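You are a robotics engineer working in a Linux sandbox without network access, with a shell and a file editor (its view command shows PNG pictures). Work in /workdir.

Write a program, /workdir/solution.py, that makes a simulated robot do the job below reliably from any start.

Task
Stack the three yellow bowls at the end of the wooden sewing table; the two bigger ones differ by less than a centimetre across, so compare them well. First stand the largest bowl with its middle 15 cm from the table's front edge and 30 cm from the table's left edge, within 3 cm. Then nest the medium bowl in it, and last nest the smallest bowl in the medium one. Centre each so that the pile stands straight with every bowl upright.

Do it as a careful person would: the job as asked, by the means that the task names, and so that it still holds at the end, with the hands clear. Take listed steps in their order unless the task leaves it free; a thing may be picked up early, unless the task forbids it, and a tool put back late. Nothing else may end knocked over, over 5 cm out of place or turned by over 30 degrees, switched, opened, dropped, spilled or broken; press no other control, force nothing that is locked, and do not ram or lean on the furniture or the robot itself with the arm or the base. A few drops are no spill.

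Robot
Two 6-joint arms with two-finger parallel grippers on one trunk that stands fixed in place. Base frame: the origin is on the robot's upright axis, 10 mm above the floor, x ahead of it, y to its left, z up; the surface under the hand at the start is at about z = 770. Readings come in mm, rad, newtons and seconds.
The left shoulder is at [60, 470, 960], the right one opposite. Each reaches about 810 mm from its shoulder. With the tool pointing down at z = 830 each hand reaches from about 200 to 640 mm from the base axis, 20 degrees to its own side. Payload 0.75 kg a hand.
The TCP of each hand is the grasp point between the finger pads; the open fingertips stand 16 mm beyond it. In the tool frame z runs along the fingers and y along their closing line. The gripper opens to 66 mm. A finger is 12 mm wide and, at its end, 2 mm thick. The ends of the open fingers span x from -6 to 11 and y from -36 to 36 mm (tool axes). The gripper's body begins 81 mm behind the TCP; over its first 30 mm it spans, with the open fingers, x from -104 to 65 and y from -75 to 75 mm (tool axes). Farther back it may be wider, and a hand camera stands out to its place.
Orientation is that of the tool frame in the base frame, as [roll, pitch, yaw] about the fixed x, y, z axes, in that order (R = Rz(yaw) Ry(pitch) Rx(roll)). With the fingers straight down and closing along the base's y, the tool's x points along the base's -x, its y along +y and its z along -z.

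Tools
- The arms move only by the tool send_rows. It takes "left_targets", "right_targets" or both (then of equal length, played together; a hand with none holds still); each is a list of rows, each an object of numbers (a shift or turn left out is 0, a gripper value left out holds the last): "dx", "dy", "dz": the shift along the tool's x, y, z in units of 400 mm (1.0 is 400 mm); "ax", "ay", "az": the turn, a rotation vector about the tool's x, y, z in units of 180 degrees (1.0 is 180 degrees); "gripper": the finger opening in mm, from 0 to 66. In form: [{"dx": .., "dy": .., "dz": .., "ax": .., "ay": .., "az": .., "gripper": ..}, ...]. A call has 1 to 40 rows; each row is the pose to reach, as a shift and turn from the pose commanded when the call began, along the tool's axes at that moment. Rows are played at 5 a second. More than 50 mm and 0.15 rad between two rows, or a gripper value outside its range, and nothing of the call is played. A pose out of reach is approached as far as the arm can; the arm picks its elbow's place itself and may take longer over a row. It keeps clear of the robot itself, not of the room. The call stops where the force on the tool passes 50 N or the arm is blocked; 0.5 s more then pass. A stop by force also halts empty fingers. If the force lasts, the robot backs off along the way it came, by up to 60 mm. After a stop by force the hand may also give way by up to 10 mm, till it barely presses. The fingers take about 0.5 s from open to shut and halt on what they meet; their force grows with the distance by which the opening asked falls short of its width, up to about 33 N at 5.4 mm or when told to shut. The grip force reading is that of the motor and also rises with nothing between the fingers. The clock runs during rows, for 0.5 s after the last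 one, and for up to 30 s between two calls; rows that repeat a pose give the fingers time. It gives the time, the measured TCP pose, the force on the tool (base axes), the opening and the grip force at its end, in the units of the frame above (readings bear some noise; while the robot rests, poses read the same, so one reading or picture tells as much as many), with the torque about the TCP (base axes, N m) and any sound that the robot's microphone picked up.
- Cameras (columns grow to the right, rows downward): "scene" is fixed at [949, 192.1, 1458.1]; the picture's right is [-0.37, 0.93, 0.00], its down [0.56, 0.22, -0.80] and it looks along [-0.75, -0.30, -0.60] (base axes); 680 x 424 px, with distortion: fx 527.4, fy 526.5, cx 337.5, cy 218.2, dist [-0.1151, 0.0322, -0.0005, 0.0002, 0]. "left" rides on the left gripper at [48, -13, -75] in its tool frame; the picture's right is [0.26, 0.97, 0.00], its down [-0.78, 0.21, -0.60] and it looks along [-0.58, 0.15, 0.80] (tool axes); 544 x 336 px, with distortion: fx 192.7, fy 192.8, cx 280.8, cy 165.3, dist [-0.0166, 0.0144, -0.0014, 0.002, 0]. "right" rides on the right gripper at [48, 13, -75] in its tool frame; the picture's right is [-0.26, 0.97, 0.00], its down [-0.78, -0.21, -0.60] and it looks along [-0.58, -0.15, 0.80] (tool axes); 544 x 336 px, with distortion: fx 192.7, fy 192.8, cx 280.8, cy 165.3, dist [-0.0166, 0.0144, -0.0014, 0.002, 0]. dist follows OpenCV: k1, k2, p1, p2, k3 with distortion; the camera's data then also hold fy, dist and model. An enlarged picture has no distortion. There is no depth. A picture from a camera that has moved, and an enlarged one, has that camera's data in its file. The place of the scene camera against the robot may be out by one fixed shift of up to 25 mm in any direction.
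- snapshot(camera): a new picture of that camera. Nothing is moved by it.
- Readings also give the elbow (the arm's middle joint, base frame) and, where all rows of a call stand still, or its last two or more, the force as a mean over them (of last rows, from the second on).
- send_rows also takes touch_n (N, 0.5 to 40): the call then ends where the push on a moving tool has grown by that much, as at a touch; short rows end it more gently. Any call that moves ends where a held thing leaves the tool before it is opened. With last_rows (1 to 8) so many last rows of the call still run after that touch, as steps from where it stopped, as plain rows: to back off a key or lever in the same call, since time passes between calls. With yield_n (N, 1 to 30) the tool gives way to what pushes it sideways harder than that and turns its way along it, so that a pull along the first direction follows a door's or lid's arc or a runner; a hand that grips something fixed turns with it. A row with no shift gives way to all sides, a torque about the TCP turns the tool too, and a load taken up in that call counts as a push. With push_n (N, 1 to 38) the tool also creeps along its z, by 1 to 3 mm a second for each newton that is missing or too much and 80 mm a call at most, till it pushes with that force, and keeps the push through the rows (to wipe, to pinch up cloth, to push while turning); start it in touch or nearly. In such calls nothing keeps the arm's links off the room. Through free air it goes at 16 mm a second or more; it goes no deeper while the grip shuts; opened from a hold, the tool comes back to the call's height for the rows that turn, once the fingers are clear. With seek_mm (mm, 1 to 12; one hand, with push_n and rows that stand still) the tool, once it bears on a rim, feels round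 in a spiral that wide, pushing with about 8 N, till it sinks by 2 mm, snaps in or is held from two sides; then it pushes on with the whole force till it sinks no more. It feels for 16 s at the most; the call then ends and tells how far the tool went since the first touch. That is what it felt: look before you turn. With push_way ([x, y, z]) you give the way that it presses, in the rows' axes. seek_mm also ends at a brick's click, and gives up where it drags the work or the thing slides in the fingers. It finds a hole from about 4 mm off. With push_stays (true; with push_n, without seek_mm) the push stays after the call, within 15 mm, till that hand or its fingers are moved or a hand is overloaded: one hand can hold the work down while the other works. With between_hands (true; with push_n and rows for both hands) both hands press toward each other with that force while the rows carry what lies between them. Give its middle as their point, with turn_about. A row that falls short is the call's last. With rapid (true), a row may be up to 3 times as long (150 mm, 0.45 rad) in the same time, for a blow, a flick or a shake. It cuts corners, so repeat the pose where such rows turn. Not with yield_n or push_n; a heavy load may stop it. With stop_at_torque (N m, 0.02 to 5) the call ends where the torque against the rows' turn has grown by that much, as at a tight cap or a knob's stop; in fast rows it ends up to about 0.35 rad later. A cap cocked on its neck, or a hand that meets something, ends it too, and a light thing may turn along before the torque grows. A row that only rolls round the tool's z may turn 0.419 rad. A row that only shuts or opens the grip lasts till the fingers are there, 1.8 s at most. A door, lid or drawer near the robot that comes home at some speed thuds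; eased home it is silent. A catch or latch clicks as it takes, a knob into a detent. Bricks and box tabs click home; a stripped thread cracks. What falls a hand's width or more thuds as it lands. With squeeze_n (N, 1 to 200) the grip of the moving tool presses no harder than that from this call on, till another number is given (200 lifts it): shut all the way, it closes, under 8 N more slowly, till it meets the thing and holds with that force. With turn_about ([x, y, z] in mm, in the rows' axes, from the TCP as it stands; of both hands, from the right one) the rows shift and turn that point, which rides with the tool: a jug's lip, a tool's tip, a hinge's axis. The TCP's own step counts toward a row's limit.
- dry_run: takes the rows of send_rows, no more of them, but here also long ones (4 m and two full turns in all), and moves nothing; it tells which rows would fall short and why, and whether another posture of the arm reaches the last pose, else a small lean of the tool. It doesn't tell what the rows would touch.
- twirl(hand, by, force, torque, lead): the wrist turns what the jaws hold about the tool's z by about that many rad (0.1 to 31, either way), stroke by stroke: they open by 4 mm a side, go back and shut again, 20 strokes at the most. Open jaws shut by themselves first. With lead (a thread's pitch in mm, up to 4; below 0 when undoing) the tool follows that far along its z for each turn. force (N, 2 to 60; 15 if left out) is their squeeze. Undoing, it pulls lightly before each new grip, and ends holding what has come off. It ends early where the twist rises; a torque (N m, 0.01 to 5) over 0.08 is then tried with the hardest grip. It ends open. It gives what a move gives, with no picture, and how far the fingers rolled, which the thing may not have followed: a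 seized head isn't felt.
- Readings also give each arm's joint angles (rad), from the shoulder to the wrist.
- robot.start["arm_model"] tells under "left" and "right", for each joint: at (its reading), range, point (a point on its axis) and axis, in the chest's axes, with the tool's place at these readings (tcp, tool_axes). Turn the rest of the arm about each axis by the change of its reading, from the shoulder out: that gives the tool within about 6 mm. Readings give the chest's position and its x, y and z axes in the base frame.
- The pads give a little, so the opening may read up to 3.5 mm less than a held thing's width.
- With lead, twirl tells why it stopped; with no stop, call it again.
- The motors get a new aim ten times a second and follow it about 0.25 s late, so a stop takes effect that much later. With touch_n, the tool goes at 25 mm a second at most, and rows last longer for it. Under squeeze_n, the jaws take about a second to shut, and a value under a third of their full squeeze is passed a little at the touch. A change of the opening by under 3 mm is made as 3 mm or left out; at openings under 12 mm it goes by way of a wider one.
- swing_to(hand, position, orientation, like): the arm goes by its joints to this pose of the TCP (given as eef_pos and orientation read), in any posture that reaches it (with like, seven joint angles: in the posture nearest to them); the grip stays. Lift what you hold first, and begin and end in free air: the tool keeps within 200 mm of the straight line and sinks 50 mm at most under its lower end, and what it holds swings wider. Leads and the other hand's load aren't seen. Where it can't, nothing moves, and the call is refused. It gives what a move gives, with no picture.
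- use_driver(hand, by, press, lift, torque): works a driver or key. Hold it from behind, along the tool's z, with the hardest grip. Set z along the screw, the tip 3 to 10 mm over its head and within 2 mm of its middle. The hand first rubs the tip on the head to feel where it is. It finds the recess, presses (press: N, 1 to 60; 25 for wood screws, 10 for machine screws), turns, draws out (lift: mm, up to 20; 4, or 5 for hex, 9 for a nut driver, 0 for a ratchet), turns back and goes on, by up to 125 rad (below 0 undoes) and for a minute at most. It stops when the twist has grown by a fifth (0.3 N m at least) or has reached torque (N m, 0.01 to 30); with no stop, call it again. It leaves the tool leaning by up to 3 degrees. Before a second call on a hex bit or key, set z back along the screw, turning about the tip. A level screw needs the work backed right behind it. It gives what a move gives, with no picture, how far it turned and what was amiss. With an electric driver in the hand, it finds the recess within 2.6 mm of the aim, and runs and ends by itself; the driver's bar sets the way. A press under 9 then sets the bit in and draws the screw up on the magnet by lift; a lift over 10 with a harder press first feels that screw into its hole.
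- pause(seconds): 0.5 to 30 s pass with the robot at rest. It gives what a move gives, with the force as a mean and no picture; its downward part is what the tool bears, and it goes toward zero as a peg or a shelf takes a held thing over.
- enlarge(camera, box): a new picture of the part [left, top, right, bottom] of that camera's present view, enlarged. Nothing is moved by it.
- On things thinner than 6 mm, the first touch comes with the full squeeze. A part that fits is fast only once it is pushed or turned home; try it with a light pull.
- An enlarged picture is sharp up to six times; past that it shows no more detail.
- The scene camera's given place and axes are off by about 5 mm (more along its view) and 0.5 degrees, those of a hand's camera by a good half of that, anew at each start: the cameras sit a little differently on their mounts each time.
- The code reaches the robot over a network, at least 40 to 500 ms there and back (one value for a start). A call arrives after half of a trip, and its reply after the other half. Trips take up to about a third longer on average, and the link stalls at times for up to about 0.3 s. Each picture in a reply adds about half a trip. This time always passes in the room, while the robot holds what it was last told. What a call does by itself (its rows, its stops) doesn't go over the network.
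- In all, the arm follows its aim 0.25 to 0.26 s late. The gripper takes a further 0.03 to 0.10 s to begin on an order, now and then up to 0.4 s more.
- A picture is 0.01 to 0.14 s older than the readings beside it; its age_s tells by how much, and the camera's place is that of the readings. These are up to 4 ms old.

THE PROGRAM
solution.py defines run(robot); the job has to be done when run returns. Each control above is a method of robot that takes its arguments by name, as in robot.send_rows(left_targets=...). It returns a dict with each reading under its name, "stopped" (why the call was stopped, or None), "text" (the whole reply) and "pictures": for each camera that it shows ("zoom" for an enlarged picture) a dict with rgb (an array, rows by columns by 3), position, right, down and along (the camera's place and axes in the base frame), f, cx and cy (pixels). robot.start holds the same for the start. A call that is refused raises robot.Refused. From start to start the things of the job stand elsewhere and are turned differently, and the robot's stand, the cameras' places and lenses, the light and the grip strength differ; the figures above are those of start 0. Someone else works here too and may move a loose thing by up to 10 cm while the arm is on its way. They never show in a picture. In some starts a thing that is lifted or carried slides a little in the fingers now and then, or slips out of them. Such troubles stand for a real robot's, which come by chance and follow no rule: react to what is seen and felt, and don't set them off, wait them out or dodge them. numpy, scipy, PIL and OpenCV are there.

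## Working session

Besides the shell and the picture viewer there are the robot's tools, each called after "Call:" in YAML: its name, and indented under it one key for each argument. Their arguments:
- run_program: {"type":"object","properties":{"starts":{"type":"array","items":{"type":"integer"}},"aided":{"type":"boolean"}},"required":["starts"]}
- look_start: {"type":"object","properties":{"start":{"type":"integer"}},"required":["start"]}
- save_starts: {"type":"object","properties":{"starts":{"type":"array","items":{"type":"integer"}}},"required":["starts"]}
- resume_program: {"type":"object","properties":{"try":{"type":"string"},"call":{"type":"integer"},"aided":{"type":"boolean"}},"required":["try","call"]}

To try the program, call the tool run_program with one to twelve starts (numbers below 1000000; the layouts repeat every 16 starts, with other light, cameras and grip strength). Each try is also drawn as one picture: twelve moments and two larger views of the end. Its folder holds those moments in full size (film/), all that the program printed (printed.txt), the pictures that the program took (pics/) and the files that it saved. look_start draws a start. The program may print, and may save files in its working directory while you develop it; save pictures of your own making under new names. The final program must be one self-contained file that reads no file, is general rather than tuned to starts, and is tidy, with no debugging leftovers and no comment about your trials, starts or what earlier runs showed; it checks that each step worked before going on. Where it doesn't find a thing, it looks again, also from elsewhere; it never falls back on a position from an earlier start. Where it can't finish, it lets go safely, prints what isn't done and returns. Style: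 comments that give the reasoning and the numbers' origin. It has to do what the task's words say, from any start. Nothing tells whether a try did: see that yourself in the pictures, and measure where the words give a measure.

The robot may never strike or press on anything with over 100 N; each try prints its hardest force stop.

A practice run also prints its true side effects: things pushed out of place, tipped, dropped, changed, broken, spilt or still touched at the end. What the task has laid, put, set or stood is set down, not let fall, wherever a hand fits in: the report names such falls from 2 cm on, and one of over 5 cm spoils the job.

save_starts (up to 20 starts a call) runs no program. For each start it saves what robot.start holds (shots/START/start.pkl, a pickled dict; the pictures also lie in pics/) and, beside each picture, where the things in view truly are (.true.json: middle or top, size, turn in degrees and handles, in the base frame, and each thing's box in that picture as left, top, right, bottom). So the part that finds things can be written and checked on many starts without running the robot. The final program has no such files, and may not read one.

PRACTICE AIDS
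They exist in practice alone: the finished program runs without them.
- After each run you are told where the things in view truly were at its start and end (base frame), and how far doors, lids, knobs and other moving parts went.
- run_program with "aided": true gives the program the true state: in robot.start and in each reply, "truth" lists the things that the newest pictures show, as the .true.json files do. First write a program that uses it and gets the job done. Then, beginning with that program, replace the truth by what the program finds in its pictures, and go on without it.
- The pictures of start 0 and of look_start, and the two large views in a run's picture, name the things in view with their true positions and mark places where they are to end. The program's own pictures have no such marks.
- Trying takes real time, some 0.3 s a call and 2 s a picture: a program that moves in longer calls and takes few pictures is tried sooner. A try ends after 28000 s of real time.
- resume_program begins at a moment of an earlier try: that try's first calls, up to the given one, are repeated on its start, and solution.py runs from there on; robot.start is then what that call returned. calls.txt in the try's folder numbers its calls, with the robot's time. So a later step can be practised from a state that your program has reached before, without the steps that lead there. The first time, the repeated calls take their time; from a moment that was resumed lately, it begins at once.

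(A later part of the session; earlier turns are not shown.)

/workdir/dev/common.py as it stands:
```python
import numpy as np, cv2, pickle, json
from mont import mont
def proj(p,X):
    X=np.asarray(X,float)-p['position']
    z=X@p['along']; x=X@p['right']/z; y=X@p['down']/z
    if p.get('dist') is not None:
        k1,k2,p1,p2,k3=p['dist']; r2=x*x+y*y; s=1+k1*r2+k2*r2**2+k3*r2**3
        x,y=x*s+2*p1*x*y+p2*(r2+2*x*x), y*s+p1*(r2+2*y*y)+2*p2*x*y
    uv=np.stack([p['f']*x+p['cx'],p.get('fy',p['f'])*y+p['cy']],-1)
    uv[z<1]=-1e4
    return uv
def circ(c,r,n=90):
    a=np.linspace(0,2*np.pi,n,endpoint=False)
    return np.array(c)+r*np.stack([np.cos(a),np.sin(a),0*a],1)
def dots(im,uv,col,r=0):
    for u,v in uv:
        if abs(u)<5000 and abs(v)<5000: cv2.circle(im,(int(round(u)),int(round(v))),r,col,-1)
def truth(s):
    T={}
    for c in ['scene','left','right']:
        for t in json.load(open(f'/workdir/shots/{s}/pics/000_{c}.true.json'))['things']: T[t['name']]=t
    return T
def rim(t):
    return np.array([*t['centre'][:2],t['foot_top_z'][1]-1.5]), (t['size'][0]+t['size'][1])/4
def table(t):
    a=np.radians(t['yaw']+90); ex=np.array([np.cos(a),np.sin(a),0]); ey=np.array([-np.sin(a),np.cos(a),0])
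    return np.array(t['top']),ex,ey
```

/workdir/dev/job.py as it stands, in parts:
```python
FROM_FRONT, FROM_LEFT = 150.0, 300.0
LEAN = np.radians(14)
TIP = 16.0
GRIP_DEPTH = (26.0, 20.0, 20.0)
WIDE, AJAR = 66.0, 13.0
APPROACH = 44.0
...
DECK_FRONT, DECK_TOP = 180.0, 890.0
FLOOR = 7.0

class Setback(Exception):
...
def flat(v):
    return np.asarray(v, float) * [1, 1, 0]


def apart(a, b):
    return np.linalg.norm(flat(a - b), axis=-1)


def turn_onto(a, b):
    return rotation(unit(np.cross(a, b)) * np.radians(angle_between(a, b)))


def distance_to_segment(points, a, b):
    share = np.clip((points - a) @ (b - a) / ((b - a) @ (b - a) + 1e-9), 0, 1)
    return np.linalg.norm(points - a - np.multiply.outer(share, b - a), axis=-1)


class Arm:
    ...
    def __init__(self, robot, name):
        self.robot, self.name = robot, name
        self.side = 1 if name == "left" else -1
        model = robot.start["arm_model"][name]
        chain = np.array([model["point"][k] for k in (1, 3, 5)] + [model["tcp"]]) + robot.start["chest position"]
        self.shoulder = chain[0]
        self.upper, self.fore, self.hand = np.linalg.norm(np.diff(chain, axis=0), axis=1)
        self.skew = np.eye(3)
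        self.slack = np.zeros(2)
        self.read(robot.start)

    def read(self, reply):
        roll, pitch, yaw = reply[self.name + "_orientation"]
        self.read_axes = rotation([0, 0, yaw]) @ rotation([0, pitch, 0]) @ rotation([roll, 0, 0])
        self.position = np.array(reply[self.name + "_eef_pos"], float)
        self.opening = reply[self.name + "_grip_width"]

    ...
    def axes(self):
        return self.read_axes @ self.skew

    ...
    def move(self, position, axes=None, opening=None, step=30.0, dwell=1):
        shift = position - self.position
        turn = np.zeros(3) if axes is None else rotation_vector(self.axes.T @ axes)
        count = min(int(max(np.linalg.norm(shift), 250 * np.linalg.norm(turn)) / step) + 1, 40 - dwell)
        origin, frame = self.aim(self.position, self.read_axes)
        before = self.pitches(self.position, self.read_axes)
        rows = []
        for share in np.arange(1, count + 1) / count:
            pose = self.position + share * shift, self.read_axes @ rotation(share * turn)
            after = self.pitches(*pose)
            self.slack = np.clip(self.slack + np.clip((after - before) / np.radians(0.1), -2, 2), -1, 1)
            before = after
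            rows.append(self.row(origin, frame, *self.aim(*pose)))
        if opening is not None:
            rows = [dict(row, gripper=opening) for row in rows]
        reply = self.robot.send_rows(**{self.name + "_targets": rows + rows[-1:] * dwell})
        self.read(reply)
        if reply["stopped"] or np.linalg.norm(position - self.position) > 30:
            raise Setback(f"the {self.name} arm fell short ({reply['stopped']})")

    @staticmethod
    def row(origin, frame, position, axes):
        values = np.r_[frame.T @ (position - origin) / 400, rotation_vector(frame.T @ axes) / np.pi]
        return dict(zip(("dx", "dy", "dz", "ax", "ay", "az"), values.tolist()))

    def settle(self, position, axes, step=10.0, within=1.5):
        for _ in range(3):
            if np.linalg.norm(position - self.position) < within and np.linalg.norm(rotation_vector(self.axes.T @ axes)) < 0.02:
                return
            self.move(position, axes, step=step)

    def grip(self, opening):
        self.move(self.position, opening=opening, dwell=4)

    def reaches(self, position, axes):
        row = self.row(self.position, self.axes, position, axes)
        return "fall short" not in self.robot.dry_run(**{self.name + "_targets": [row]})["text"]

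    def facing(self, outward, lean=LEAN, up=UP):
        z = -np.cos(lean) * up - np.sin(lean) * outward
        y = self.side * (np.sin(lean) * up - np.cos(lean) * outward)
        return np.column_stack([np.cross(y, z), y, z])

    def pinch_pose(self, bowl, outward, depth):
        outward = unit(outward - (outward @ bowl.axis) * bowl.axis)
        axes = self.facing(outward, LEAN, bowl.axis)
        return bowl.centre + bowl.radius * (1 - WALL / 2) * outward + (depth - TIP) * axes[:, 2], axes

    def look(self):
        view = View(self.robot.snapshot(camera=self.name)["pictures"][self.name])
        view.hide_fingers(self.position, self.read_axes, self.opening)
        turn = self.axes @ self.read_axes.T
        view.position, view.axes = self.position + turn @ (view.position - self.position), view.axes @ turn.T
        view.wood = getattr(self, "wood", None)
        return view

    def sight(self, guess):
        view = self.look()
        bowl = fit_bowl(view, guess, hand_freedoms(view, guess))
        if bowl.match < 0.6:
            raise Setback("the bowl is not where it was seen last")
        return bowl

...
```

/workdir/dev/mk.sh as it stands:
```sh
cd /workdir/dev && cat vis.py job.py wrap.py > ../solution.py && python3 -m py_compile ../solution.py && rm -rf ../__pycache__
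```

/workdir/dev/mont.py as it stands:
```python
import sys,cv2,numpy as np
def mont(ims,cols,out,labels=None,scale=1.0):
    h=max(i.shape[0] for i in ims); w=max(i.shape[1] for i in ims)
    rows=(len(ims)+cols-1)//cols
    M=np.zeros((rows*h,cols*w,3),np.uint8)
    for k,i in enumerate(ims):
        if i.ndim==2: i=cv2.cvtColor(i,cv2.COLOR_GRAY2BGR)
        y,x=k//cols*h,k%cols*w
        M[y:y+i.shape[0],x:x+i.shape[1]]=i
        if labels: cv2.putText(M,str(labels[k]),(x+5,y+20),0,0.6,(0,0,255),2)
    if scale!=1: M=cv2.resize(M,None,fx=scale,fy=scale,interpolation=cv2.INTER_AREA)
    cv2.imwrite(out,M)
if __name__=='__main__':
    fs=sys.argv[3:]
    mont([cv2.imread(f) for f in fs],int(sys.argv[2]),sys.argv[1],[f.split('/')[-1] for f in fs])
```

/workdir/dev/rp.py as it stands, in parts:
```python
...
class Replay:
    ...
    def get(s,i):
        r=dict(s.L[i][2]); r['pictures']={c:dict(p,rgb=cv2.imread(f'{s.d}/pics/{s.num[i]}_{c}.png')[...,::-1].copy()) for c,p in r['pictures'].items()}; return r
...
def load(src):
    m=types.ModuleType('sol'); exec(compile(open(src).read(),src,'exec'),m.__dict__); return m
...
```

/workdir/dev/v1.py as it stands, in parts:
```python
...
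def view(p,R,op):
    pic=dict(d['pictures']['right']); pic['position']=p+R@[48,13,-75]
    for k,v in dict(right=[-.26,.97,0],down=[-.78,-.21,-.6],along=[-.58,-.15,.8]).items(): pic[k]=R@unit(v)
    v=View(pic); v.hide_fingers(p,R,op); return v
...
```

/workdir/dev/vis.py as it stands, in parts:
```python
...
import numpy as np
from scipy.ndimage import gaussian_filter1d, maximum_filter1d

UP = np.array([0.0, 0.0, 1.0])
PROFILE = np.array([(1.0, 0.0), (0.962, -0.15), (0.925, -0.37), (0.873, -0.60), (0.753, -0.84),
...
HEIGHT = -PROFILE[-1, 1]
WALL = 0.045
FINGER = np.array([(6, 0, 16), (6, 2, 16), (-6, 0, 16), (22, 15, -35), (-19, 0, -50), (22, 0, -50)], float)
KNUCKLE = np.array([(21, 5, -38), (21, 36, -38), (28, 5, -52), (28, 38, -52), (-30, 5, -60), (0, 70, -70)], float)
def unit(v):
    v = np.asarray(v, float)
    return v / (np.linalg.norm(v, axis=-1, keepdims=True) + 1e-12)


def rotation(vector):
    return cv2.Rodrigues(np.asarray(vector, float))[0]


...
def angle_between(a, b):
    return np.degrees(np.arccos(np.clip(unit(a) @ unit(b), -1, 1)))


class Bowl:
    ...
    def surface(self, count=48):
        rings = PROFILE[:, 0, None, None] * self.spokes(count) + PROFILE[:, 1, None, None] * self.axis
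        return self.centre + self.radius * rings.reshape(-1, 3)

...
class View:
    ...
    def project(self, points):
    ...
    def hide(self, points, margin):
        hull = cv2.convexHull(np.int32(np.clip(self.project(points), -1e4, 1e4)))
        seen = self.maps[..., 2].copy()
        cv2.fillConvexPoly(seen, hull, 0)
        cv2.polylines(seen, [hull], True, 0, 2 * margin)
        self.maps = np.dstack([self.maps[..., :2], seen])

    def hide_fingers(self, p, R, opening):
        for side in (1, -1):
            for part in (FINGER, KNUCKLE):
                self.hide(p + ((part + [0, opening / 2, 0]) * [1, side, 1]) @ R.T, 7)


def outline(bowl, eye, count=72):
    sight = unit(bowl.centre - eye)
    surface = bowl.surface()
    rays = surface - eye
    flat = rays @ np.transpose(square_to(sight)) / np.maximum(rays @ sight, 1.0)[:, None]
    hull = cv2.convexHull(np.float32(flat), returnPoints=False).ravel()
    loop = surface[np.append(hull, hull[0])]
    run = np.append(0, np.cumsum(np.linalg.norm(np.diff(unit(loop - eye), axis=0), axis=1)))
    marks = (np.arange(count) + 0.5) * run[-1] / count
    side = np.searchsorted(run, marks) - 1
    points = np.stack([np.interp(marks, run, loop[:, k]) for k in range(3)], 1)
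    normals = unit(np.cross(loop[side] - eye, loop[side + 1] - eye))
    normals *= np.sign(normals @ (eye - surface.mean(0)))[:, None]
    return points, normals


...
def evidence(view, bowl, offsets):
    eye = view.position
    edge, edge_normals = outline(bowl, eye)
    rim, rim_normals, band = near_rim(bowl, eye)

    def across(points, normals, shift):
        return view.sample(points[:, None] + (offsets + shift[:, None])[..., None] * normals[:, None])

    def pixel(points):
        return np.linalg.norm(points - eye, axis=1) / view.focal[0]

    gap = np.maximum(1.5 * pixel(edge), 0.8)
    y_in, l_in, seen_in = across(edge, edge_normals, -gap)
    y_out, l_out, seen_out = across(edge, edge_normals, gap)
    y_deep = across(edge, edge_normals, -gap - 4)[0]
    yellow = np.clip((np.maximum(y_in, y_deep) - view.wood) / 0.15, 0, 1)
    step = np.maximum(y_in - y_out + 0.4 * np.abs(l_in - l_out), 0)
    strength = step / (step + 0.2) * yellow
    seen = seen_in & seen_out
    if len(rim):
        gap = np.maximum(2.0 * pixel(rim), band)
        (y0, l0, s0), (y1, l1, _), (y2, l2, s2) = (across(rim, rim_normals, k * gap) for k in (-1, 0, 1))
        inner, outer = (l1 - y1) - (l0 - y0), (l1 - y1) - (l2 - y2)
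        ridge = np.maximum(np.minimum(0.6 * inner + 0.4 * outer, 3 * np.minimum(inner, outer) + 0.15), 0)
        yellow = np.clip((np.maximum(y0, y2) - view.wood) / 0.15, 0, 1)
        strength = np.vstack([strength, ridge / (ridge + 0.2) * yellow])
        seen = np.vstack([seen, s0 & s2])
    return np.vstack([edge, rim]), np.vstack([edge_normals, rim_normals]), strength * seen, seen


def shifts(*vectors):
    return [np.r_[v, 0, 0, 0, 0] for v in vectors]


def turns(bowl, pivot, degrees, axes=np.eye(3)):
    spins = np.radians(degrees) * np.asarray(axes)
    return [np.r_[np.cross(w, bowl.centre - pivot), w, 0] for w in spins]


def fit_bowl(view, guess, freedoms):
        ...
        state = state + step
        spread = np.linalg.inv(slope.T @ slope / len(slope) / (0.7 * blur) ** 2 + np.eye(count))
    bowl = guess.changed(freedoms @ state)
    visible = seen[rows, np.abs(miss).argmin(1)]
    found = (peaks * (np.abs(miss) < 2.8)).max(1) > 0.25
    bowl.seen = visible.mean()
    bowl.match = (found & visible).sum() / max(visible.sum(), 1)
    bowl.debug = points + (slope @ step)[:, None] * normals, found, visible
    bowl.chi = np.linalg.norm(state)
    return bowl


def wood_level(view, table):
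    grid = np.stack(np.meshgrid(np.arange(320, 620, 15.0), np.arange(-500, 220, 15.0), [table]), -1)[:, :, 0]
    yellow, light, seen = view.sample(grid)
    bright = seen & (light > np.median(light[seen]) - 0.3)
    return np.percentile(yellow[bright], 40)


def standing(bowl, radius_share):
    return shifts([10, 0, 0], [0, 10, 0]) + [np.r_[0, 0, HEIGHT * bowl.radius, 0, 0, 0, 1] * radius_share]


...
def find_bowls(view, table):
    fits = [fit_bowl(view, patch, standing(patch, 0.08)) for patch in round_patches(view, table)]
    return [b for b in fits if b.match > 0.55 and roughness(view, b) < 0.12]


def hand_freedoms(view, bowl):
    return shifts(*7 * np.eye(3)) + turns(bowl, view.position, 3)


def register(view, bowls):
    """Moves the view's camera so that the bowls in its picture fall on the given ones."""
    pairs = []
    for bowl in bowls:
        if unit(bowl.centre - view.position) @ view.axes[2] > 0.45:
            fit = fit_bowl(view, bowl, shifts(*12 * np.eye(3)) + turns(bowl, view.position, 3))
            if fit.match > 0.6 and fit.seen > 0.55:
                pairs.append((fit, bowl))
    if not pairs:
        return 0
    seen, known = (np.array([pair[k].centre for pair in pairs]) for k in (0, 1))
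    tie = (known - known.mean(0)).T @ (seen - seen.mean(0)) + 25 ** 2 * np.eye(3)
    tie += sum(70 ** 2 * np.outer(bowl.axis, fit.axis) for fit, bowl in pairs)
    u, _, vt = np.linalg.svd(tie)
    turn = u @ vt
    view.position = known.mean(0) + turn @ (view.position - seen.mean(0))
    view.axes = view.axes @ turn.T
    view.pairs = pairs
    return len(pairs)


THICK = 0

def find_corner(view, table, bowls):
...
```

View /workdir/dev/a.png

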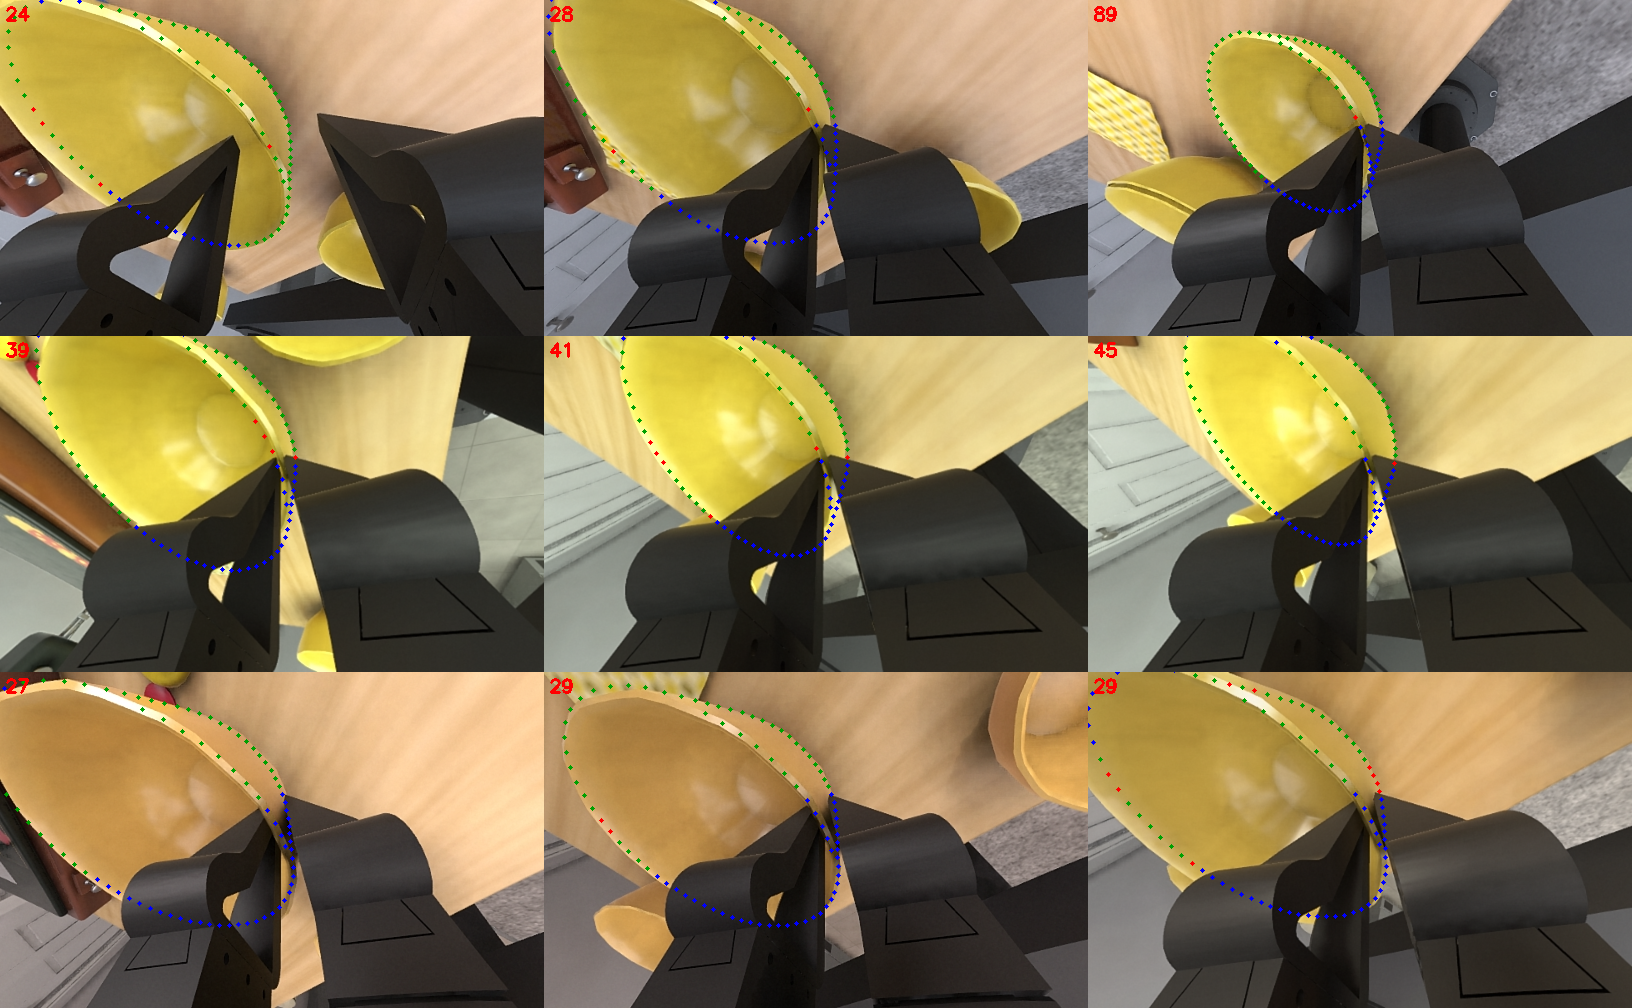

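```bash
cd /workdir/dev && python3 - <<'EOF'
s=open('vis.py').read()
s=s.replace("""    run = np.append(0, np.cumsum(np.linalg.norm(np.diff(unit(loop - eye), axis=0), axis=1)))
""","""    lengths = np.linalg.norm(np.cross(np.diff(loop, axis=0), unit(loop[1:] - eye)), axis=1)
    run = np.append(0, np.cumsum(lengths))
""")
s=s.replace("""    strength = step / (step + 0.2) * yellow
""","""    y_beyond = np.maximum(across(edge, edge_normals, gap + 3)[0], across(edge, edge_normals, gap + 1.5)[0])
    strength = step / (step + 0.2) * yellow * (1 - BEY * np.clip((y_beyond - view.wood) / np.maximum(np.maximum(y_in, y_deep) - view.wood, 0.1), 0, 1))
""").replace("WALL = 0.045","WALL = 0.045\nBEY = 0.4")
s=s.replace("    bowl.chi =","    bowl.score = ((peaks * np.exp(-0.5 * (miss / 2.5) ** 2)).max(1) * visible).sum() / max(visible.sum(), 1)\n    bowl.chi =")
open('vis.py','w').write(s)
EOF
cat > t4.py <<'EOF'
import vis
from vis import *
import pickle,sys
from scipy.spatial.transform import Rotation as Rot
from rp import draw,mont
np.set_printoptions(precision=1,suppress=True,linewidth=200)
D=pickle.load(open('ds.pkl','rb'))
def mk(d):
    v=View(dict(d['raw'],rgb=d['rgb'])); h=d['cam']; p=np.array(d['rd'][h+'_eef_pos']); R=Rot.from_euler('xyz',d['rd'][h+'_orientation']).as_matrix()
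    v.hide_fingers(p,R,d['rd'][h+'_grip_width']); v.wood=d['wood']
    T=d['axes'].T@np.linalg.inv(v.axes.T); v.position,v.axes=d['pos'],d['axes']
    return v,p,T@R
def nominal(p,R,h,r,depth,lean):
    s=1 if h=='left' else -1; c,n=np.cos(np.radians(lean)),np.sin(np.radians(lean))
    out=R@[0,-s*c,-n]; ax=R@[0,s*n,-c]
    return Bowl(p+(16-depth)*R[:,2]-r*(1-WALL/2)*out,r,ax),out
mid=lambda b,t: b.centre-b.axis*(t['size'][2]/2-1.5)
def ev(sz=6,yaw=6,dr=2,ro=2,sy=1.5,lean=14,starts=(0,14),ps=(5,5,3),verbose=False):
    E=[];REL={'m':[],'s':[]};M=[];ims=[];TI=[]
    for d in D:
        if d['who'] not in('sight','inspect_load','nest'): continue
        t=min(d['T'].values(),key=lambda t:abs((t['size'][0]+t['size'][1])/4-d['fit'][1]+0.7))
        if d['who']=='sight':
            e=mid(Bowl(*d['fit']),t)-t['centre']; e0=e if 'e1' not in dir() else (e+e1)/2; e1=e; k=0; pile=None; continue
        if d['who']=='inspect_load':
            v,p,R=mk(d); x,y,z=R.T; fits=[]
            for s in starts:
                g,out=nominal(p,R,d['cam'],d['fit'][1],(26 if t['name'][0]=='l' else 20)-s,lean)
                fits.append(fit_bowl(v,g,shifts(1.5*x,sy*y,sz*z)+turns(g,p+5*z,1,[dr*x,ro*y,yaw*g.axis])))
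            b=max(fits,key=lambda b:b.score-0.004*b.chi**2); eb=mid(b,t)-t['centre']; tn=t['name'][0]
            dep=16-(b.centre+b.radius*unit(out-(out@b.axis)*b.axis)-p)@z
            if k==0:
                E.append(R.T@(eb-e0)*[1,1 if d['cam']=='left' else -1,1]); TI.append((np.degrees(np.arccos(b.axis[2])),t['tilt']))
                if verbose: print(d['run'],d['n'],tn,E[-1],f'dep {dep:.0f} m{b.match:.2f} sc{b.score:.2f} chi{b.chi:.1f} tilt {TI[-1][0]:.0f}/{t["tilt"]}')
            M.append(b.match); k+=1
        else:
            v.hide(b.surface(),6)
            if pile is None: pile=Bowl(*d['guess'])
            f=fit_bowl(v,pile,shifts(*np.diag(ps)))
            if k in(2,3): 
                REL[tn].append(eb-(mid(f,t)-t['centre']))
                if verbose: print('     rel',REL[-1],f'dep {dep:.0f} m{f.match:.2f}')
    rms=lambda a:np.sqrt((np.array(a)**2).mean(0))
    print('lift',np.mean(E,0),rms(E),'| m',np.mean(REL['m'],0),rms(REL['m']),'| s',np.mean(REL['s'],0),rms(REL['s']),f'match {np.mean(M):.2f}')
if __name__=='__main__':
    ev(verbose=True)
    for kw in (dict(dr=1,ro=1),dict(dr=4,ro=4),dict(lean=16),dict(lean=12),dict(sy=3),dict(ps=(5,5,1)),dict(ps=(3,3,3))): print(kw,end=' '); ev(**kw)
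    for vis.BEY in (0,0.7): print(vis.BEY,end=' '); ev()
EOF
python3 t4.py
```

```text
10:0 27 l [0.3 3.3 4. ] dep 23 m0.74 sc0.37 chi1.0 tilt 2/1
10:0 54 m [-0.4  2.8  8.1] dep 11 m0.61 sc0.28 chi2.0 tilt 2/3Traceback (most recent call last):
  File "/workdir/dev/t4.py", line 46, in <module>
    ev(verbose=True)
    ~~^^^^^^^^^^^^^^
  File "/workdir/dev/t4.py", line 42, in ev
    if verbose: print('     rel',REL[-1],f'dep {dep:.0f} m{f.match:.2f}')
                                 ~~~^^^^
KeyError: -1
```

```bash
cd /workdir/dev && sed -i "s/if verbose: print('     rel',REL\[-1\],f'dep {dep:.0f} m{f.match:.2f}')/if verbose: print(' rel',REL[tn][-1],f'dep {dep:.0f}',end='')/; s/if verbose: print(d\['run'\],d\['n'\],tn,E\[-1\],\(.*\))$/if verbose: print('\\\\n',d['run'],d['n'],tn,E[-1],\1,end='')/" t4.py && python3 t4.py | tr -s ' '
```

```text
 10:0 27 l [0.3 3.3 4. ] dep 23 m0.74 sc0.37 chi1.0 tilt 2/1
 10:0 54 m [-0.4 2.8 8.1] dep 11 m0.61 sc0.28 chi2.0 tilt 2/3 rel [ 0.3 -4.3 -1.8] dep 15 rel [-2.2 -2.2 2.2] dep 21
 10:0 86 s [-0.3 1.5 2.6] dep 17 m0.82 sc0.37 chi2.2 tilt 2/3 rel [ 0.9 -1.1 -0.2] dep 17 rel [ 2.7 -3.1 -0.2] dep 18
 10:1 28 l [ 0.3 1.6 -5.2] dep 14 m0.93 sc0.57 chi1.1 tilt 2/2
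 10:1 56 m [-0.1 0.9 -0.9] dep 23 m0.93 sc0.47 chi1.1 tilt 0/0 rel [-1.5 -0.6 0.1] dep 22 rel [ 0.5 0.2 -0.4] dep 22
 10:1 89 s [1.3 1.5 0.6] dep -0 m0.98 sc0.58 chi2.1 tilt 3/5
 10:1 105 s [ 0.7 -0.8 -1.1] dep 22 m0.98 sc0.56 chi1.0 tilt 1/1 rel [-1.8 -3.2 4. ] dep 23 rel [-1.9 -3.8 4.2] dep 23
 10:2 38 l [-1.6 -1. 0.1] dep 26 m0.82 sc0.39 chi0.5 tilt 1/0
 10:2 67 m [-1.9 2.4 0.3] dep 22 m0.58 sc0.25 chi0.3 tilt 2/0 rel [-0.7 -2. -1.3] dep 19 rel [ 1.4 -0.8 -0.9] dep 20
 10:2 99 s [-0.9 2.6 0.2] dep 18 m0.94 sc0.38 chi1.0 tilt 3/2 rel [-2. -2.7 2.4] dep 18 rel [-1.3 -2.4 3.3] dep 18
 10:3 39 l [ 0.7 -0.6 -1.1] dep 8 m0.95 sc0.55 chi2.2 tilt 1/0
 10:3 83 m [-1.1 -1.7 -2. ] dep 22 m0.91 sc0.44 chi0.5 tilt 2/0 rel [-3.9 1.5 2.5] dep 22 rel [-2.9 2.7 2.2] dep 21
 10:3 116 s [0.7 2.5 2.2] dep 18 m0.94 sc0.56 chi1.5 tilt 0/1 rel [ 0.3 -3.3 3.4] dep 14 rel [ 1. -2.5 2.2] dep 14
 10:4 27 l [ 8.7 -4.1 -6.4] dep 31 m0.97 sc0.57 chi1.6 tilt 3/7
 10:4 55 m [-4.3 1.5 -1. ] dep 22 m0.56 sc0.24 chi0.9 tilt 2/1 rel [-6.9 -3.1 2.9] dep 22 rel [-2.5 -0.8 1.6] dep 21
 10:4 90 s [1.6 1.3 0.4] dep 20 m0.91 sc0.42 chi0.4 tilt 1/1 rel [ 1.9 -3.7 1.7] dep 21 rel [ 3.6 -4.7 2.7] dep 21
 10:5 39 l [-0.4 -0.2 1.3] dep 27 m0.83 sc0.38 chi1.0 tilt 1/2
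 10:5 67 m [-2. -2.5 -1.5] dep 23 m0.95 sc0.43 chi1.3 tilt 3/1 rel [-3.9 2. 5.2] dep 25 rel [-1.9 2.2 5.3] dep 24
 10:5 101 s [0.4 0.8 0.5] dep 17 m0.94 sc0.44 chi0.7 tilt 0/1 rel [ 3.4 -4.3 2.9] dep 19 rel [ 2.3 -4. 2.4] dep 19lift [0.1 0.6 0.1] [2.4 2. 3. ] | m [-2. -0.4 1.5] [3. 2.2 2.7] | s [ 0.8 -3.2 2.4] [2.1 3.4 2.8] match 0.83
{'dr': 1, 'ro': 1} lift [-0.7 0.5 -0.6] [5. 2.1 3.1] | m [-3.5 -0.4 2.2] [5.6 3.2 3.1] | s [ 0.7 -3.6 2.5] [2.1 3.7 2.9] match 0.80
{'dr': 4, 'ro': 4} lift [-0.5 1.1 -0.9] [3.7 2.6 4.4] | m [-2.3 -1.3 1.6] [3.1 2.9 2.9] | s [ 0.7 -2.9 2.3] [2.2 3.1 2.7] match 0.85
{'lean': 16} lift [-0.9 -0.3 -1.6] [4.9 2. 3.9] | m [-4.3 0. 3. ] [6.1 3.3 3.5] | s [ 0.1 -4.1 3.4] [2. 4.2 3.6] match 0.82
{'lean': 12} lift [-0.1 1.8 0.8] [3. 2.9 3.9] | m [-0.7 -1.9 0.2] [2.3 2.9 2.9] | s [ 1.5 -2.2 1.2] [2.6 2.4 1.8] match 0.81
{'sy': 3} lift [-0.1 0.2 -0.2] [2.4 2. 3.5] | m [-4.5 -1.4 2.4] [6.2 5.1 3.2] | s [-0.4 -4.1 3.3] [2. 4.2 3.4] match 0.83
{'ps': (5, 5, 1)} lift [0.1 0.6 0.1] [2.4 2. 3. ] | m [-1.9 -0.5 1.4] [2.9 2.2 2.7] | s [ 0.7 -3.2 2.5] [2.2 3.3 2.9] match 0.83
{'ps': (3, 3, 3)} lift [0.1 0.6 0.1] [2.4 2. 3. ] | m [-0.8 0.2 1.5] [2.1 1.9 2.7] | s [ 0.2 -2.8 2.1] [2.7 2.9 2.5] match 0.83
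0 lift [ 0. 0.7 -0. ] [2.6 2. 3.2] | m [-2.6 0.1 1.6] [3.5 2.3 2.6] | s [ 1. -4.1 2.4] [2. 4.2 2.8] match 0.88
0.7 lift [-0.1 0.7 0.1] [2.8 2.2 2.8] | m [-1.9 -0.7 2. ] [2.9 2.2 3.6] | s [ 0.6 -2.5 2. ] [2.4 2.8 2.5] match 0.74
```

```bash
cd /workdir/dev && cat > summ.py <<'EOF'
import pickle,re,glob,sys,numpy as np
np.set_printoptions(precision=0,suppress=True,linewidth=200)
G=pickle.load(open('/workdir/dev/goals.pkl','rb'))
num=lambda s:np.array([float(x) for x in re.findall(r'-?\d+\.?\d*',s)])
I=lambda v:'('+','.join(str(int(round(x))) for x in v)+')'
for n in sys.argv[1:]:
  for d in sorted(glob.glob(f'/workdir/runs/{int(n):03d}_start*'),key=lambda d:int(d.split('start')[-1])):
    s=int(d.split('start')[-1]); g=G[s%16][0]; L=open(d+'/log.txt').read().split('\n')
    o=[f'{s}:']; T={}; est=None; falls=[]; piles=[]; ge=None; sb=[]; rel=None
    for l in L:
        w=l.split()
        if not w: continue
        if w[0]=='SURVEY': est=num(l)[:3]; o.append(f'L/M {num(l)[3]/num(l)[4]:.3f}')
        elif w[0]=='TRUE':
            v=num(l)
            if rel and w[1] in rel and abs(rel[w[1]][2]-v[2])>2: falls.append(f'{w[1]}{rel[w[1]][2]-v[2]:.0f}/{rel[w[1]][3]:.0f}°')
            T[w[1]]=v
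        elif len(w)>3 and w[3].startswith('release') and not rel: rel=dict(T)
        elif len(w)>3 and w[3].startswith('park') and rel: rel=None; piles.append(I(T['l'][:2]-g[:2]))
        elif 'fit' in w and w[2] in('stack','take_stock','from_scene') and ' l err' in l and piles and ge is None: ge=est-g-num(l.split('err')[1]); o.append('goal'+I(ge[:2]))
        elif l[0].isalpha(): sb.append(re.sub(r'.*\): ','',l.replace('etback: the ',':'))[:34])
    o+=['pile']+piles+['fall']+falls
    if T: o+=['end',f"{np.linalg.norm(T['l'][:2]-g[:2]):.0f}"]+[I([np.linalg.norm(T[k][:2]-T['l'][:2]),T[k][3]]) for k in 'ms']
    print(*o,sb or '')
EOF
python3 summ.py 10
```

```text
0: L/M 1.046 goal(-3,5) pile (-4,9) (-3,32) (-10,34) fall m16/14° s7/2° end 35 (0,0) (2,0) 
1: L/M 1.049 goal(-7,8) pile (-6,-8) (-6,-7) (-9,-5) fall l10/21° m12/5° s10/2° end 10 (1,1) (1,1) ['the held thing left the tool; the ']
2: L/M 1.051 goal(-6,2) pile (-3,-6) (1,-14) (0,-17) fall m10/1° s8/2° end 17 (0,0) (2,0) ['s:bowl is not where it was seen la']
3: L/M 1.049 goal(-3,8) pile (-4,8) (1,2) (1,5) fall m6/1° s5/2° end 5 (0,1) (3,1) ['s:bowl is not where it was seen la', 'the held thing left the tool; the ']
4: L/M 1.055 goal(5,15) pile (12,10) (29,16) (23,24) fall l5/9° m10/3° s14/3° end 33 (0,1) (3,1) 
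5: L/M 1.050 goal(-7,-2) pile (-7,0) (-9,6) (-13,10) fall m15/4° s8/2° end 17 (0,1) (4,1) ['s:bowl is not where it was seen la']
```

```bash
cd /workdir/dev && python3 - <<'EOF'
s=open('vis.py').read()
a=s.index('def register'); b=s.index('THICK = 0')
s=s[:a]+'''def match_bowls(view, bowls):
    ahead = [bowl for bowl in bowls if unit(bowl.centre - view.position) @ view.axes[2] > 0.45]
    pairs = [(fit_bowl(view, bowl, shifts(*12 * np.eye(3)) + turns(bowl, view.position, 3)), bowl) for bowl in ahead]
    return [(seen, bowl) for seen, bowl in pairs if seen.match > 0.6 and seen.seen > 0.55]


SIG = dict(scene=14, hand=5, rot=2.5, bearing=1.5, range=0.02, axis=2.5, scale=0.03)


def reconcile(eye, views, matches):
    def misfits(x):
        scale, shift, errors = 1 + x[0], x[1:4], x[4:].reshape(-1, 2, 3)
        terms = [x[:1] / SIG['scale'], shift / SIG['scene']]
        for view, pairs, (offset, turn) in zip(views, matches, errors):
            terms += [offset / SIG['hand'], turn / np.radians(SIG['rot'])]
            for seen, known in pairs:
                ray = scale * rotation(turn) @ (seen.centre - view.position)
                miss = view.position + offset + ray - (eye + shift + scale * (known.centre - eye))
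                terms += [np.cross(miss, unit(ray)) / SIG['bearing'], [miss @ ray / (ray @ ray) / SIG['range']],
                          (rotation(turn) @ seen.axis - UP) / np.radians(SIG['axis'])]
        return np.concatenate(terms)

    x = least_squares(misfits, np.zeros(4 + 6 * len(views))).x
    for view, (offset, turn) in zip(views, x[4:].reshape(-1, 2, 3)):
        view.position, view.axes = view.position + offset, view.axes @ rotation(turn).T
    return 1 + x[0], x[1:4]


'''+s[b:].replace('THICK = 0','THICK = 30')
s=s.replace("maximum_filter1d\n","maximum_filter1d\nfrom scipy.optimize import least_squares\n",1)
open('vis.py','w').write(s)
EOF
cat > t5.py <<'EOF'
import vis,copy
from vis import *
from rp import Replay,rundir,pickle,sys,glob
from scipy.spatial.transform import Rotation as Rot
from common import rim
np.set_printoptions(precision=1,suppress=True,linewidth=200)
G=pickle.load(open('goals.pkl','rb')); TT=pickle.load(open('truth.pkl','rb'))
S=[]
for n in sys.argv[1:]:
  for d in sorted(glob.glob(f'/workdir/runs/{int(n):03d}_start*')):
    R=Replay(d); s=int(d.split('start')[-1]); P=[]
    for i,l in enumerate(R.L[:22]):
        if 'left_eef_pos' in l[2]: rd=l[2]
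        elif l[2]['pictures']: P+=[(c,p,rd) for c,p in R.get(i)['pictures'].items()]
    sc=View(P[0][1]); sc.wood=wood_level(sc,780); B=find_bowls(sc,780); B2=[]
    if len(B)!=3 or P[1][0]!='zoom': print('skip',s); continue
    for c,p,_ in P[1:4]:
        v=View(p); v.wood=sc.wood; b=min(B,key=lambda b:np.linalg.norm(v.project(b.centre-[0,0,30])-v.size/2)); B2.append(fit_bowl(v,b,standing(b,0.04)))
    V=[]
    for h in('left','right'):
        c,p,rd=[x for x in P if x[0]==h][0]; v=View(p); v.hide_fingers(np.array(rd[h+'_eef_pos']),Rot.from_euler('xyz',rd[h+'_orientation']).as_matrix(),66); v.wood=wood_level(v,780); V.append(v)
    S.append((s,sc,B2,V,[match_bowls(v,B2) for v in V]))
def ev(verbose=False,**kw):
    keep=dict(SIG); SIG.update(kw); E=[]
    for s,sc,B,V,M in S:
        V=copy.deepcopy(V); k,t=reconcile(sc.position,V,M); W=lambda X:sc.position+t+k*(X-sc.position)
        B=sorted([Bowl(W(b.centre),k*b.radius) for b in B],key=lambda b:-b.radius); table=W(780*UP)[2]
        tc=np.array([rim(TT[s%16][n+' bowl'])[0] for n in ('large','medium','small')]); bc=np.array([b.centre for b in B])
        C,ax,ln=find_corner(V[0],table,B); g=C+150*ax[0]-300*ax[1]; off=(bc-tc).mean(0)
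        ke=np.linalg.norm((bc-bc.mean(0))[:,:2])/np.linalg.norm((tc-tc.mean(0))[:,:2])
        E.append(np.r_[(g-off-G[s%16][0]),100*(ke-1),np.degrees(np.arctan2(ax[0,1],ax[0,0])-G[s%16][1]),off])
        if verbose: print(s,E[-1],np.round(ln),[len(m) for m in M])
    print(kw,np.mean(E,0),np.std(E,0)); SIG.update(keep)
ev(True)
for kw in(dict(scene=8),dict(hand=3),dict(range=0.05),dict(axis=9)): ev(**kw)
EOF
python3 t5.py 10
```

```text
0 [ 0.2  0.5 -0.5  0.2  0.3  1.2  2.5 -0.4] [509. 261.] [2, 3]
1 [ 0.2  0.9 -1.   0.7 -0.5 -0.7 -2.  -3.3] [397. 237.] [2, 2]
2 [ 2.2 -5.1 -0.1  0.3 -1.1 -6.9  2.9 -1.9] [489. 160.] [2, 1]
3 [ 3.2  3.4 -1.   1.2 -0.5  0.  -7.3  2.4] [534. 184.] [2, 2]
4 [16.9 11.1 -1.3  1.5 -4.2 -3.8 -4.3 -8.9] [561. 121.] [1, 2]
5 [ 3.9 -6.6 -0.4  0.3 -0.9 -4.7 -3.2 -1.9] [457. 355.] [2, 2]
{} [ 4.5  0.7 -0.7  0.7 -1.1 -2.5 -1.9 -2.3] [5.7 5.8 0.4 0.5 1.4 2.9 3.6 3.4]
{'scene': 8} [ 4.7 -0.7 -0.7  0.6 -1.2 -3.5 -3.1 -0.2] [6.3 6.2 0.4 0.5 1.6 3.6 4.4 3.9]
{'hand': 3} [ 4.1 -0.4 -0.7  0.7 -1.1 -2.4 -1.7 -2.6] [5.8 6.5 0.4 0.5 1.5 2.8 3.4 3.2]
{'range': 0.05} [ 4.9  0.3 -0.7  0.7 -1.2 -2.8 -1.4 -1.6] [5.4 5.5 0.4 0.5 1.6 3.  3.7 3.6]
{'axis': 9} [ 4.5  0.1 -0.6  0.5 -1.1 -2.3 -0.9 -1.5] [7.1 6.9 0.4 0.5 1.5 2.6 3.9 2.6]
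```

```bash
cd /workdir/dev && python3 - <<'EOF'
s=open('job.py').read()
a=s.index("    def sight(self, guess):")
s=s[:a]+'''    def sight(self, guess, within):
        view = self.look()
        bowl = fit_bowl(view, guess, hand_freedoms(view, guess))
        if bowl.match < 0.5 or np.linalg.norm(bowl.centre - guess.centre) > within:
            raise Setback("the bowl is not where it was seen last")
        return bowl

    def level_by(self, bowl):
        turn = turn_onto(bowl.axis, UP)
        self.skew = self.read_axes.T @ turn @ self.axes
        return Bowl(self.position + turn @ (bowl.centre - self.position), bowl.radius)

    def held(self):
        return Bowl(self.position + self.axes @ self.load.centre, self.load.radius, self.axes @ self.load.axis)

    def inspect_load(self, radius):
        view = self.look()
        x, y, z = self.axes.T
        outward = -self.side * np.cos(LEAN) * y - np.sin(LEAN) * z
        axis = self.side * np.sin(LEAN) * y - np.cos(LEAN) * z
        fits = []
        for depth in (22, 9):
            guess = Bowl(self.position + (TIP - depth) * z - radius * (1 - WALL / 2) * outward, radius, axis)
            freedoms = shifts(1.5 * x, 1.5 * y, 6 * z) + turns(guess, self.position + 5 * z, 2, [x, y, 3 * axis])
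            fits.append(fit_bowl(view, guess, freedoms))
        bowl = max(fits, key=lambda fit: fit.score - 0.004 * fit.chi ** 2)
        self.load = Bowl(self.axes.T @ (bowl.centre - self.position), radius, self.axes.T @ bowl.axis)
        self.depth = (self.position - self.pinch_pose(bowl, outward, 0)[0]) @ z
        view.hide(bowl.surface(), 6)
        return view

    def carrying_pose(self, centre):
        axes = self.facing(unit(flat(self.shoulder - centre)))
        axes = turn_onto(axes @ self.load.axis, UP) @ axes
        return centre - axes @ self.load.centre, axes

    def release(self, inward=0.0):
        axes = self.axes
        self.move(self.position + inward * self.side * axes[:, 1], opening=AJAR, dwell=4)
        self.move(self.position + 50 * unit(UP - axes[:, 2]), step=8)


class Job:
    def __init__(self, robot):
        self.robot = robot
        self.arms = [Arm(robot, "left"), Arm(robot, "right")]
        self.table = 780.0
        self.scene_shift = np.zeros(3)
        self.eye = np.array(robot.start["pictures"]["scene"]["position"], float)
        self.watched = [np.array([x, y, self.table + 50]) for x in (320, 480) for y in (-220, 0, 200)]
        self.goal = None
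        self.nested = 0

    def nearest_arm(self, point):
        return min(self.arms, key=lambda arm: apart(arm.shoulder, point))

    def park(self, arm, choice=0):
        axes = arm.facing(np.array([-1.0, 0, 0]), 0)
        places = [np.array([x, arm.side * y, self.table + 260]) for x, y in ((320, 440), (150, 230), (250, 640))]

        def clearance(place):
            chain = arm.chain(place, axes)
            links = np.vstack([np.linspace(a, b, 8) for a, b in zip(chain, chain[1:])])
            return min(170, min(distance_to_segment(links, self.eye, spot).min() for spot in self.watched))

        place = sorted(places, key=clearance, reverse=True)[choice]
        if arm.position[2] < self.table + 160:
            arm.move(flat(arm.position) + (self.table + 180) * UP, step=15)
        if np.linalg.norm(place - arm.position) > 30 or angle_between(arm.axes[:, 1], axes[:, 1]) > 20:
            arm.skew = np.eye(3)
            arm.move(place, axes, WIDE)

    def scene_view(self, picture):
        view = View(picture)
        view.position += self.scene_shift
        return view

    def close_up(self, scene, bowl):
        pixels = scene.project(bowl.surface())
        half = min(0.85 * np.ptp(pixels, axis=0).max() / scene.size[1], 0.5) * scene.size
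        middle = np.clip((pixels.max(0) + pixels.min(0)) / 2, half, scene.size - half)
        box = np.r_[middle - half, middle + half].astype(int).tolist()
        view = self.scene_view(self.robot.enlarge(camera="scene", box=box)["pictures"]["zoom"])
        view.wood = scene.wood
        return fit_bowl(view, bowl, standing(bowl, 0.04))

    def from_scene(self, choice):
        for arm in self.arms:
            self.park(arm, choice)
        scene = self.scene_view(self.robot.snapshot(camera="scene")["pictures"]["scene"])
        scene.wood = wood_level(scene, self.table)
        return [self.close_up(scene, bowl) for bowl in find_bowls(scene, self.table)]

    def overview(self, arm, spot, roll=0.0):
        arm.move(flat(spot) + (self.table + 340) * UP, arm.facing(np.array([0.0, -arm.side, 0]), np.radians(-roll)), WIDE)
        view = arm.look()
        view.wood = arm.wood = wood_level(view, self.table)
        self.park(arm)
        return view

    def sightings(self):
        for choice in range(3):
            yield self.from_scene(choice)
        for x in (300, 430):
            for arm in self.arms:
                yield find_bowls(self.overview(arm, [x, 190 * arm.side, 0]), self.table)

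    def search(self, count):
        bowls = []
        for sighting in self.sightings():
            for bowl in sorted(sighting, key=lambda b: -b.score):
                if all(apart(bowl.centre, other.centre) > other.radius + 20 for other in bowls):
                    bowls.append(bowl)
            if len(bowls) >= count:
                return bowls
        raise Setback(f"only {len(bowls)} of {count} bowls can be found standing on the table")

    def survey(self):
        bowls = sorted(self.search(3)[:3], key=lambda bowl: -bowl.centre[1])
        left, right = self.arms
        views = [self.overview(right, (bowls[1].centre + bowls[2].centre) / 2 - [60, 0, 0])]
        matches = [match_bowls(views[0], bowls)]
        for back, inside in ((95, 70), (140, 110), (60, 20)):
            view = self.overview(left, [min(bowl.centre[0] for bowl in bowls) - back, bowls[0].centre[1] - inside, 0], 12)
            pairs = match_bowls(view, bowls)
            if len(pairs) > 1:
                break
        eye = self.eye + self.scene_shift
        scale, shift = reconcile(eye, views + [view], matches + [pairs])
        bowls = [Bowl(eye + shift + scale * (bowl.centre - eye), scale * bowl.radius) for bowl in bowls]
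        self.scene_shift += shift
        self.table = bowls[0].centre[2] - HEIGHT * bowls[0].radius
        self.radii = np.sort([bowl.radius for bowl in bowls])[::-1]
        corner, edges, lengths = find_corner(view, self.table, bowls)
        if min(lengths) < 50:
            raise Setback("the table's corner can't be made out")
        self.goal = corner + FROM_FRONT * edges[0] - FROM_LEFT * edges[1]
        self.watched = [bowl.centre - 30 * UP for bowl in bowls] + [self.goal + 50 * UP]

    def choose_side(self, arm, bowl, others, depth):
        toward = unit(flat(arm.shoulder - bowl.centre))

        def cost(outward):
            position, axes = arm.pinch_pose(bowl, outward, depth)
            finger = position + np.outer([25, 70], outward)
            room = [apart(finger, other.centre).min() - other.radius - 15 for other in others]
            body = position + np.array([(-104, 0, -81), (-35, 75, -81), (35, 75, -81), (-35, -75, -81), (35, -75, -81)]) @ axes.T
            room.append(np.maximum(body[:, 0] - DECK_FRONT, body[:, 2] - DECK_TOP).min())
            return angle_between(outward, toward) + 10 * max(0, 25 - min(room))

        sides = [np.array([np.cos(a), np.sin(a), 0]) for a in np.radians(np.arange(90, 271, 10))]
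        for outward in sorted(sides, key=cost):
            if arm.reaches(*arm.pinch_pose(bowl, outward, depth)):
                return outward
        raise Setback("the bowl is out of reach")

    def pick(self, arm, target, others, depth):
        outward = self.choose_side(arm, target, others, depth)
        bowl = target
        for back, step, within in ((120, 30, 35), (40, 15, 15), (0, 10, 10)):
            position, axes = arm.pinch_pose(bowl, outward, depth)
            arm.move(position - back * axes[:, 2], axes, APPROACH, step)
            seen = arm.sight(bowl, within)
            bowl = arm.level_by(seen) if back else Bowl((seen.centre + bowl.centre) / 2, bowl.radius)
        arm.settle(*arm.pinch_pose(bowl, outward, depth), within=3)
        arm.offset = bowl.centre - target.centre
        arm.origin = bowl.centre
        arm.move(arm.position, opening=0, dwell=4)
        arm.move(arm.position + LIFT * UP, step=10)
        arm.inspect_load(bowl.radius)
        if arm.depth < 12:
            raise Setback("the bowl has slid toward the fingertips")

    def put_back(self, arm):
        if apart(arm.held().centre, arm.origin) > 30:
            arm.move(flat(arm.position) + (arm.origin[2] + 120) * UP, step=15)
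            arm.move(*arm.carrying_pose(arm.origin + 120 * UP), step=20)
        arm.move(arm.position + (arm.origin - arm.held().centre) * UP, step=8)
        arm.release()

    def stand(self, bowl, spot, others):
        arm = self.nearest_arm(bowl.centre)
        self.pick(arm, bowl, others, GRIP_DEPTH[0])
        centre = spot + arm.offset + HEIGHT * bowl.radius * UP
        height = LIFT
        for other in others:
            if distance_to_segment(flat(other.centre), flat(bowl.centre), flat(spot)) < bowl.radius + other.radius + 10:
                height = max(height, HEIGHT * other.radius + 15)
        if height > LIFT:
            arm.move(arm.position + (height - LIFT) * UP, step=15)
        arm.move(*arm.carrying_pose(centre + height * UP), step=20)
        arm.inspect_load(bowl.radius)
        arm.settle(*arm.carrying_pose(centre + 10 * UP), within=3)
        arm.move(*arm.carrying_pose(centre - 1 * UP), step=5)
        arm.inspect_load(bowl.radius)
        arm.release()
        arm.look()

    def nest(self, bowl, pile, others):
        arm = self.nearest_arm(bowl.centre)
        self.pick(arm, bowl, others, GRIP_DEPTH[1])
        pile = Bowl(pile.centre + arm.offset, pile.radius)
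        rim = HEIGHT * bowl.radius
        above = pile.centre + (rim + 20 + 5 * self.nested) * UP
        arm.move(arm.position + (above - arm.held().centre) * UP, step=15)
        arm.move(*arm.carrying_pose(above), step=20)
        seat = rim - HEIGHT * pile.radius + (self.nested + 1) * FLOOR
        for height, spread in ((70, 4), (35, 2), ((9, 4)[self.nested], 0)):
            view = arm.inspect_load(bowl.radius)
            if spread:
                seen = fit_bowl(view, pile, shifts(*np.diag([spread, spread, 2])))
                if seen.match < 0.6 or apart(seen.centre, pile.centre) > 20:
                    raise Setback("the pile is not where it was seen last")
                pile = seen
                arm.settle(*arm.carrying_pose(pile.centre + (seat + height) * UP), within=spread)
            else:
                arm.move(*arm.carrying_pose(pile.centre + (seat + height) * UP), step=5)
        arm.inspect_load(bowl.radius)
        arm.release(4)
        self.nested += 1
        position, axes = arm.pinch_pose(pile, unit(flat(arm.shoulder - pile.centre)), 0)
        arm.move(position - 100 * axes[:, 2], axes, WIDE)
        arm.sight(pile, 40)

    def step(self):
        if self.goal is None:
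            self.survey()
        found = {}
        for bowl in self.search(3 - self.nested):
            rank = int(np.argmin(np.abs(self.radii - bowl.radius)))
            found.setdefault(rank, Bowl(bowl.centre, self.radii[rank]))
        if sorted(found) != [0, 1, 2][:1] + [1, 2][self.nested:]:
            raise Setback("the bowls on the table are not the expected ones")

        def besides(bowl):
            return [other for other in found.values() if other is not bowl]

        if not self.nested and apart(found[0].centre, self.goal) > 10:
            self.stand(found[0], self.goal, besides(found[0]))
        elif self.nested < 2:
            bowl = found[self.nested + 1]
            self.nest(bowl, found[0], besides(bowl))
        else:
            return True


def run(robot):
    job = Job(robot)
    for _ in range(14):
        try:
            for arm in job.arms:
                if arm.holding:
                    job.put_back(arm)
            if job.step():
                return
        except Setback as setback:
            print("setback:", setback)
'''
s=s.replace('''        self.read(reply)
        if reply["stopped"] or''','''        self.read(reply)
        if opening is not None:
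            self.holding = opening == 0
        if reply["stopped"]:
            self.slack = np.zeros(2)
        if self.holding and self.opening < 1.2:
            self.holding = False
            raise Setback("the bowl is not in the fingers")
        if reply["stopped"] or''')
s=s.replace('''    def grip(self, opening):
        self.move(self.position, opening=opening, dwell=4)

''','').replace("        self.slack = np.zeros(2)\n        self.read(robot","        self.slack = np.zeros(2)\n        self.holding = False\n        self.read(robot").replace("FLOOR = 7.0","FLOOR = 8.0\nLIFT = 30.0")
open('job.py','w').write(s)
w=open('wrap.py').read()
w+='''_il = Arm.inspect_load
def inspect_load(self, *a, **k):
    r = _il(self, *a, **k); print(f'      depth {self.depth:.0f}'); return r
Arm.inspect_load = inspect_load
'''
open('wrap.py','w').write(w)
EOF
sed -i "s/'from_scene')/'close_up')/" summ.py; sh mk.sh
```

```text
(no output)
```

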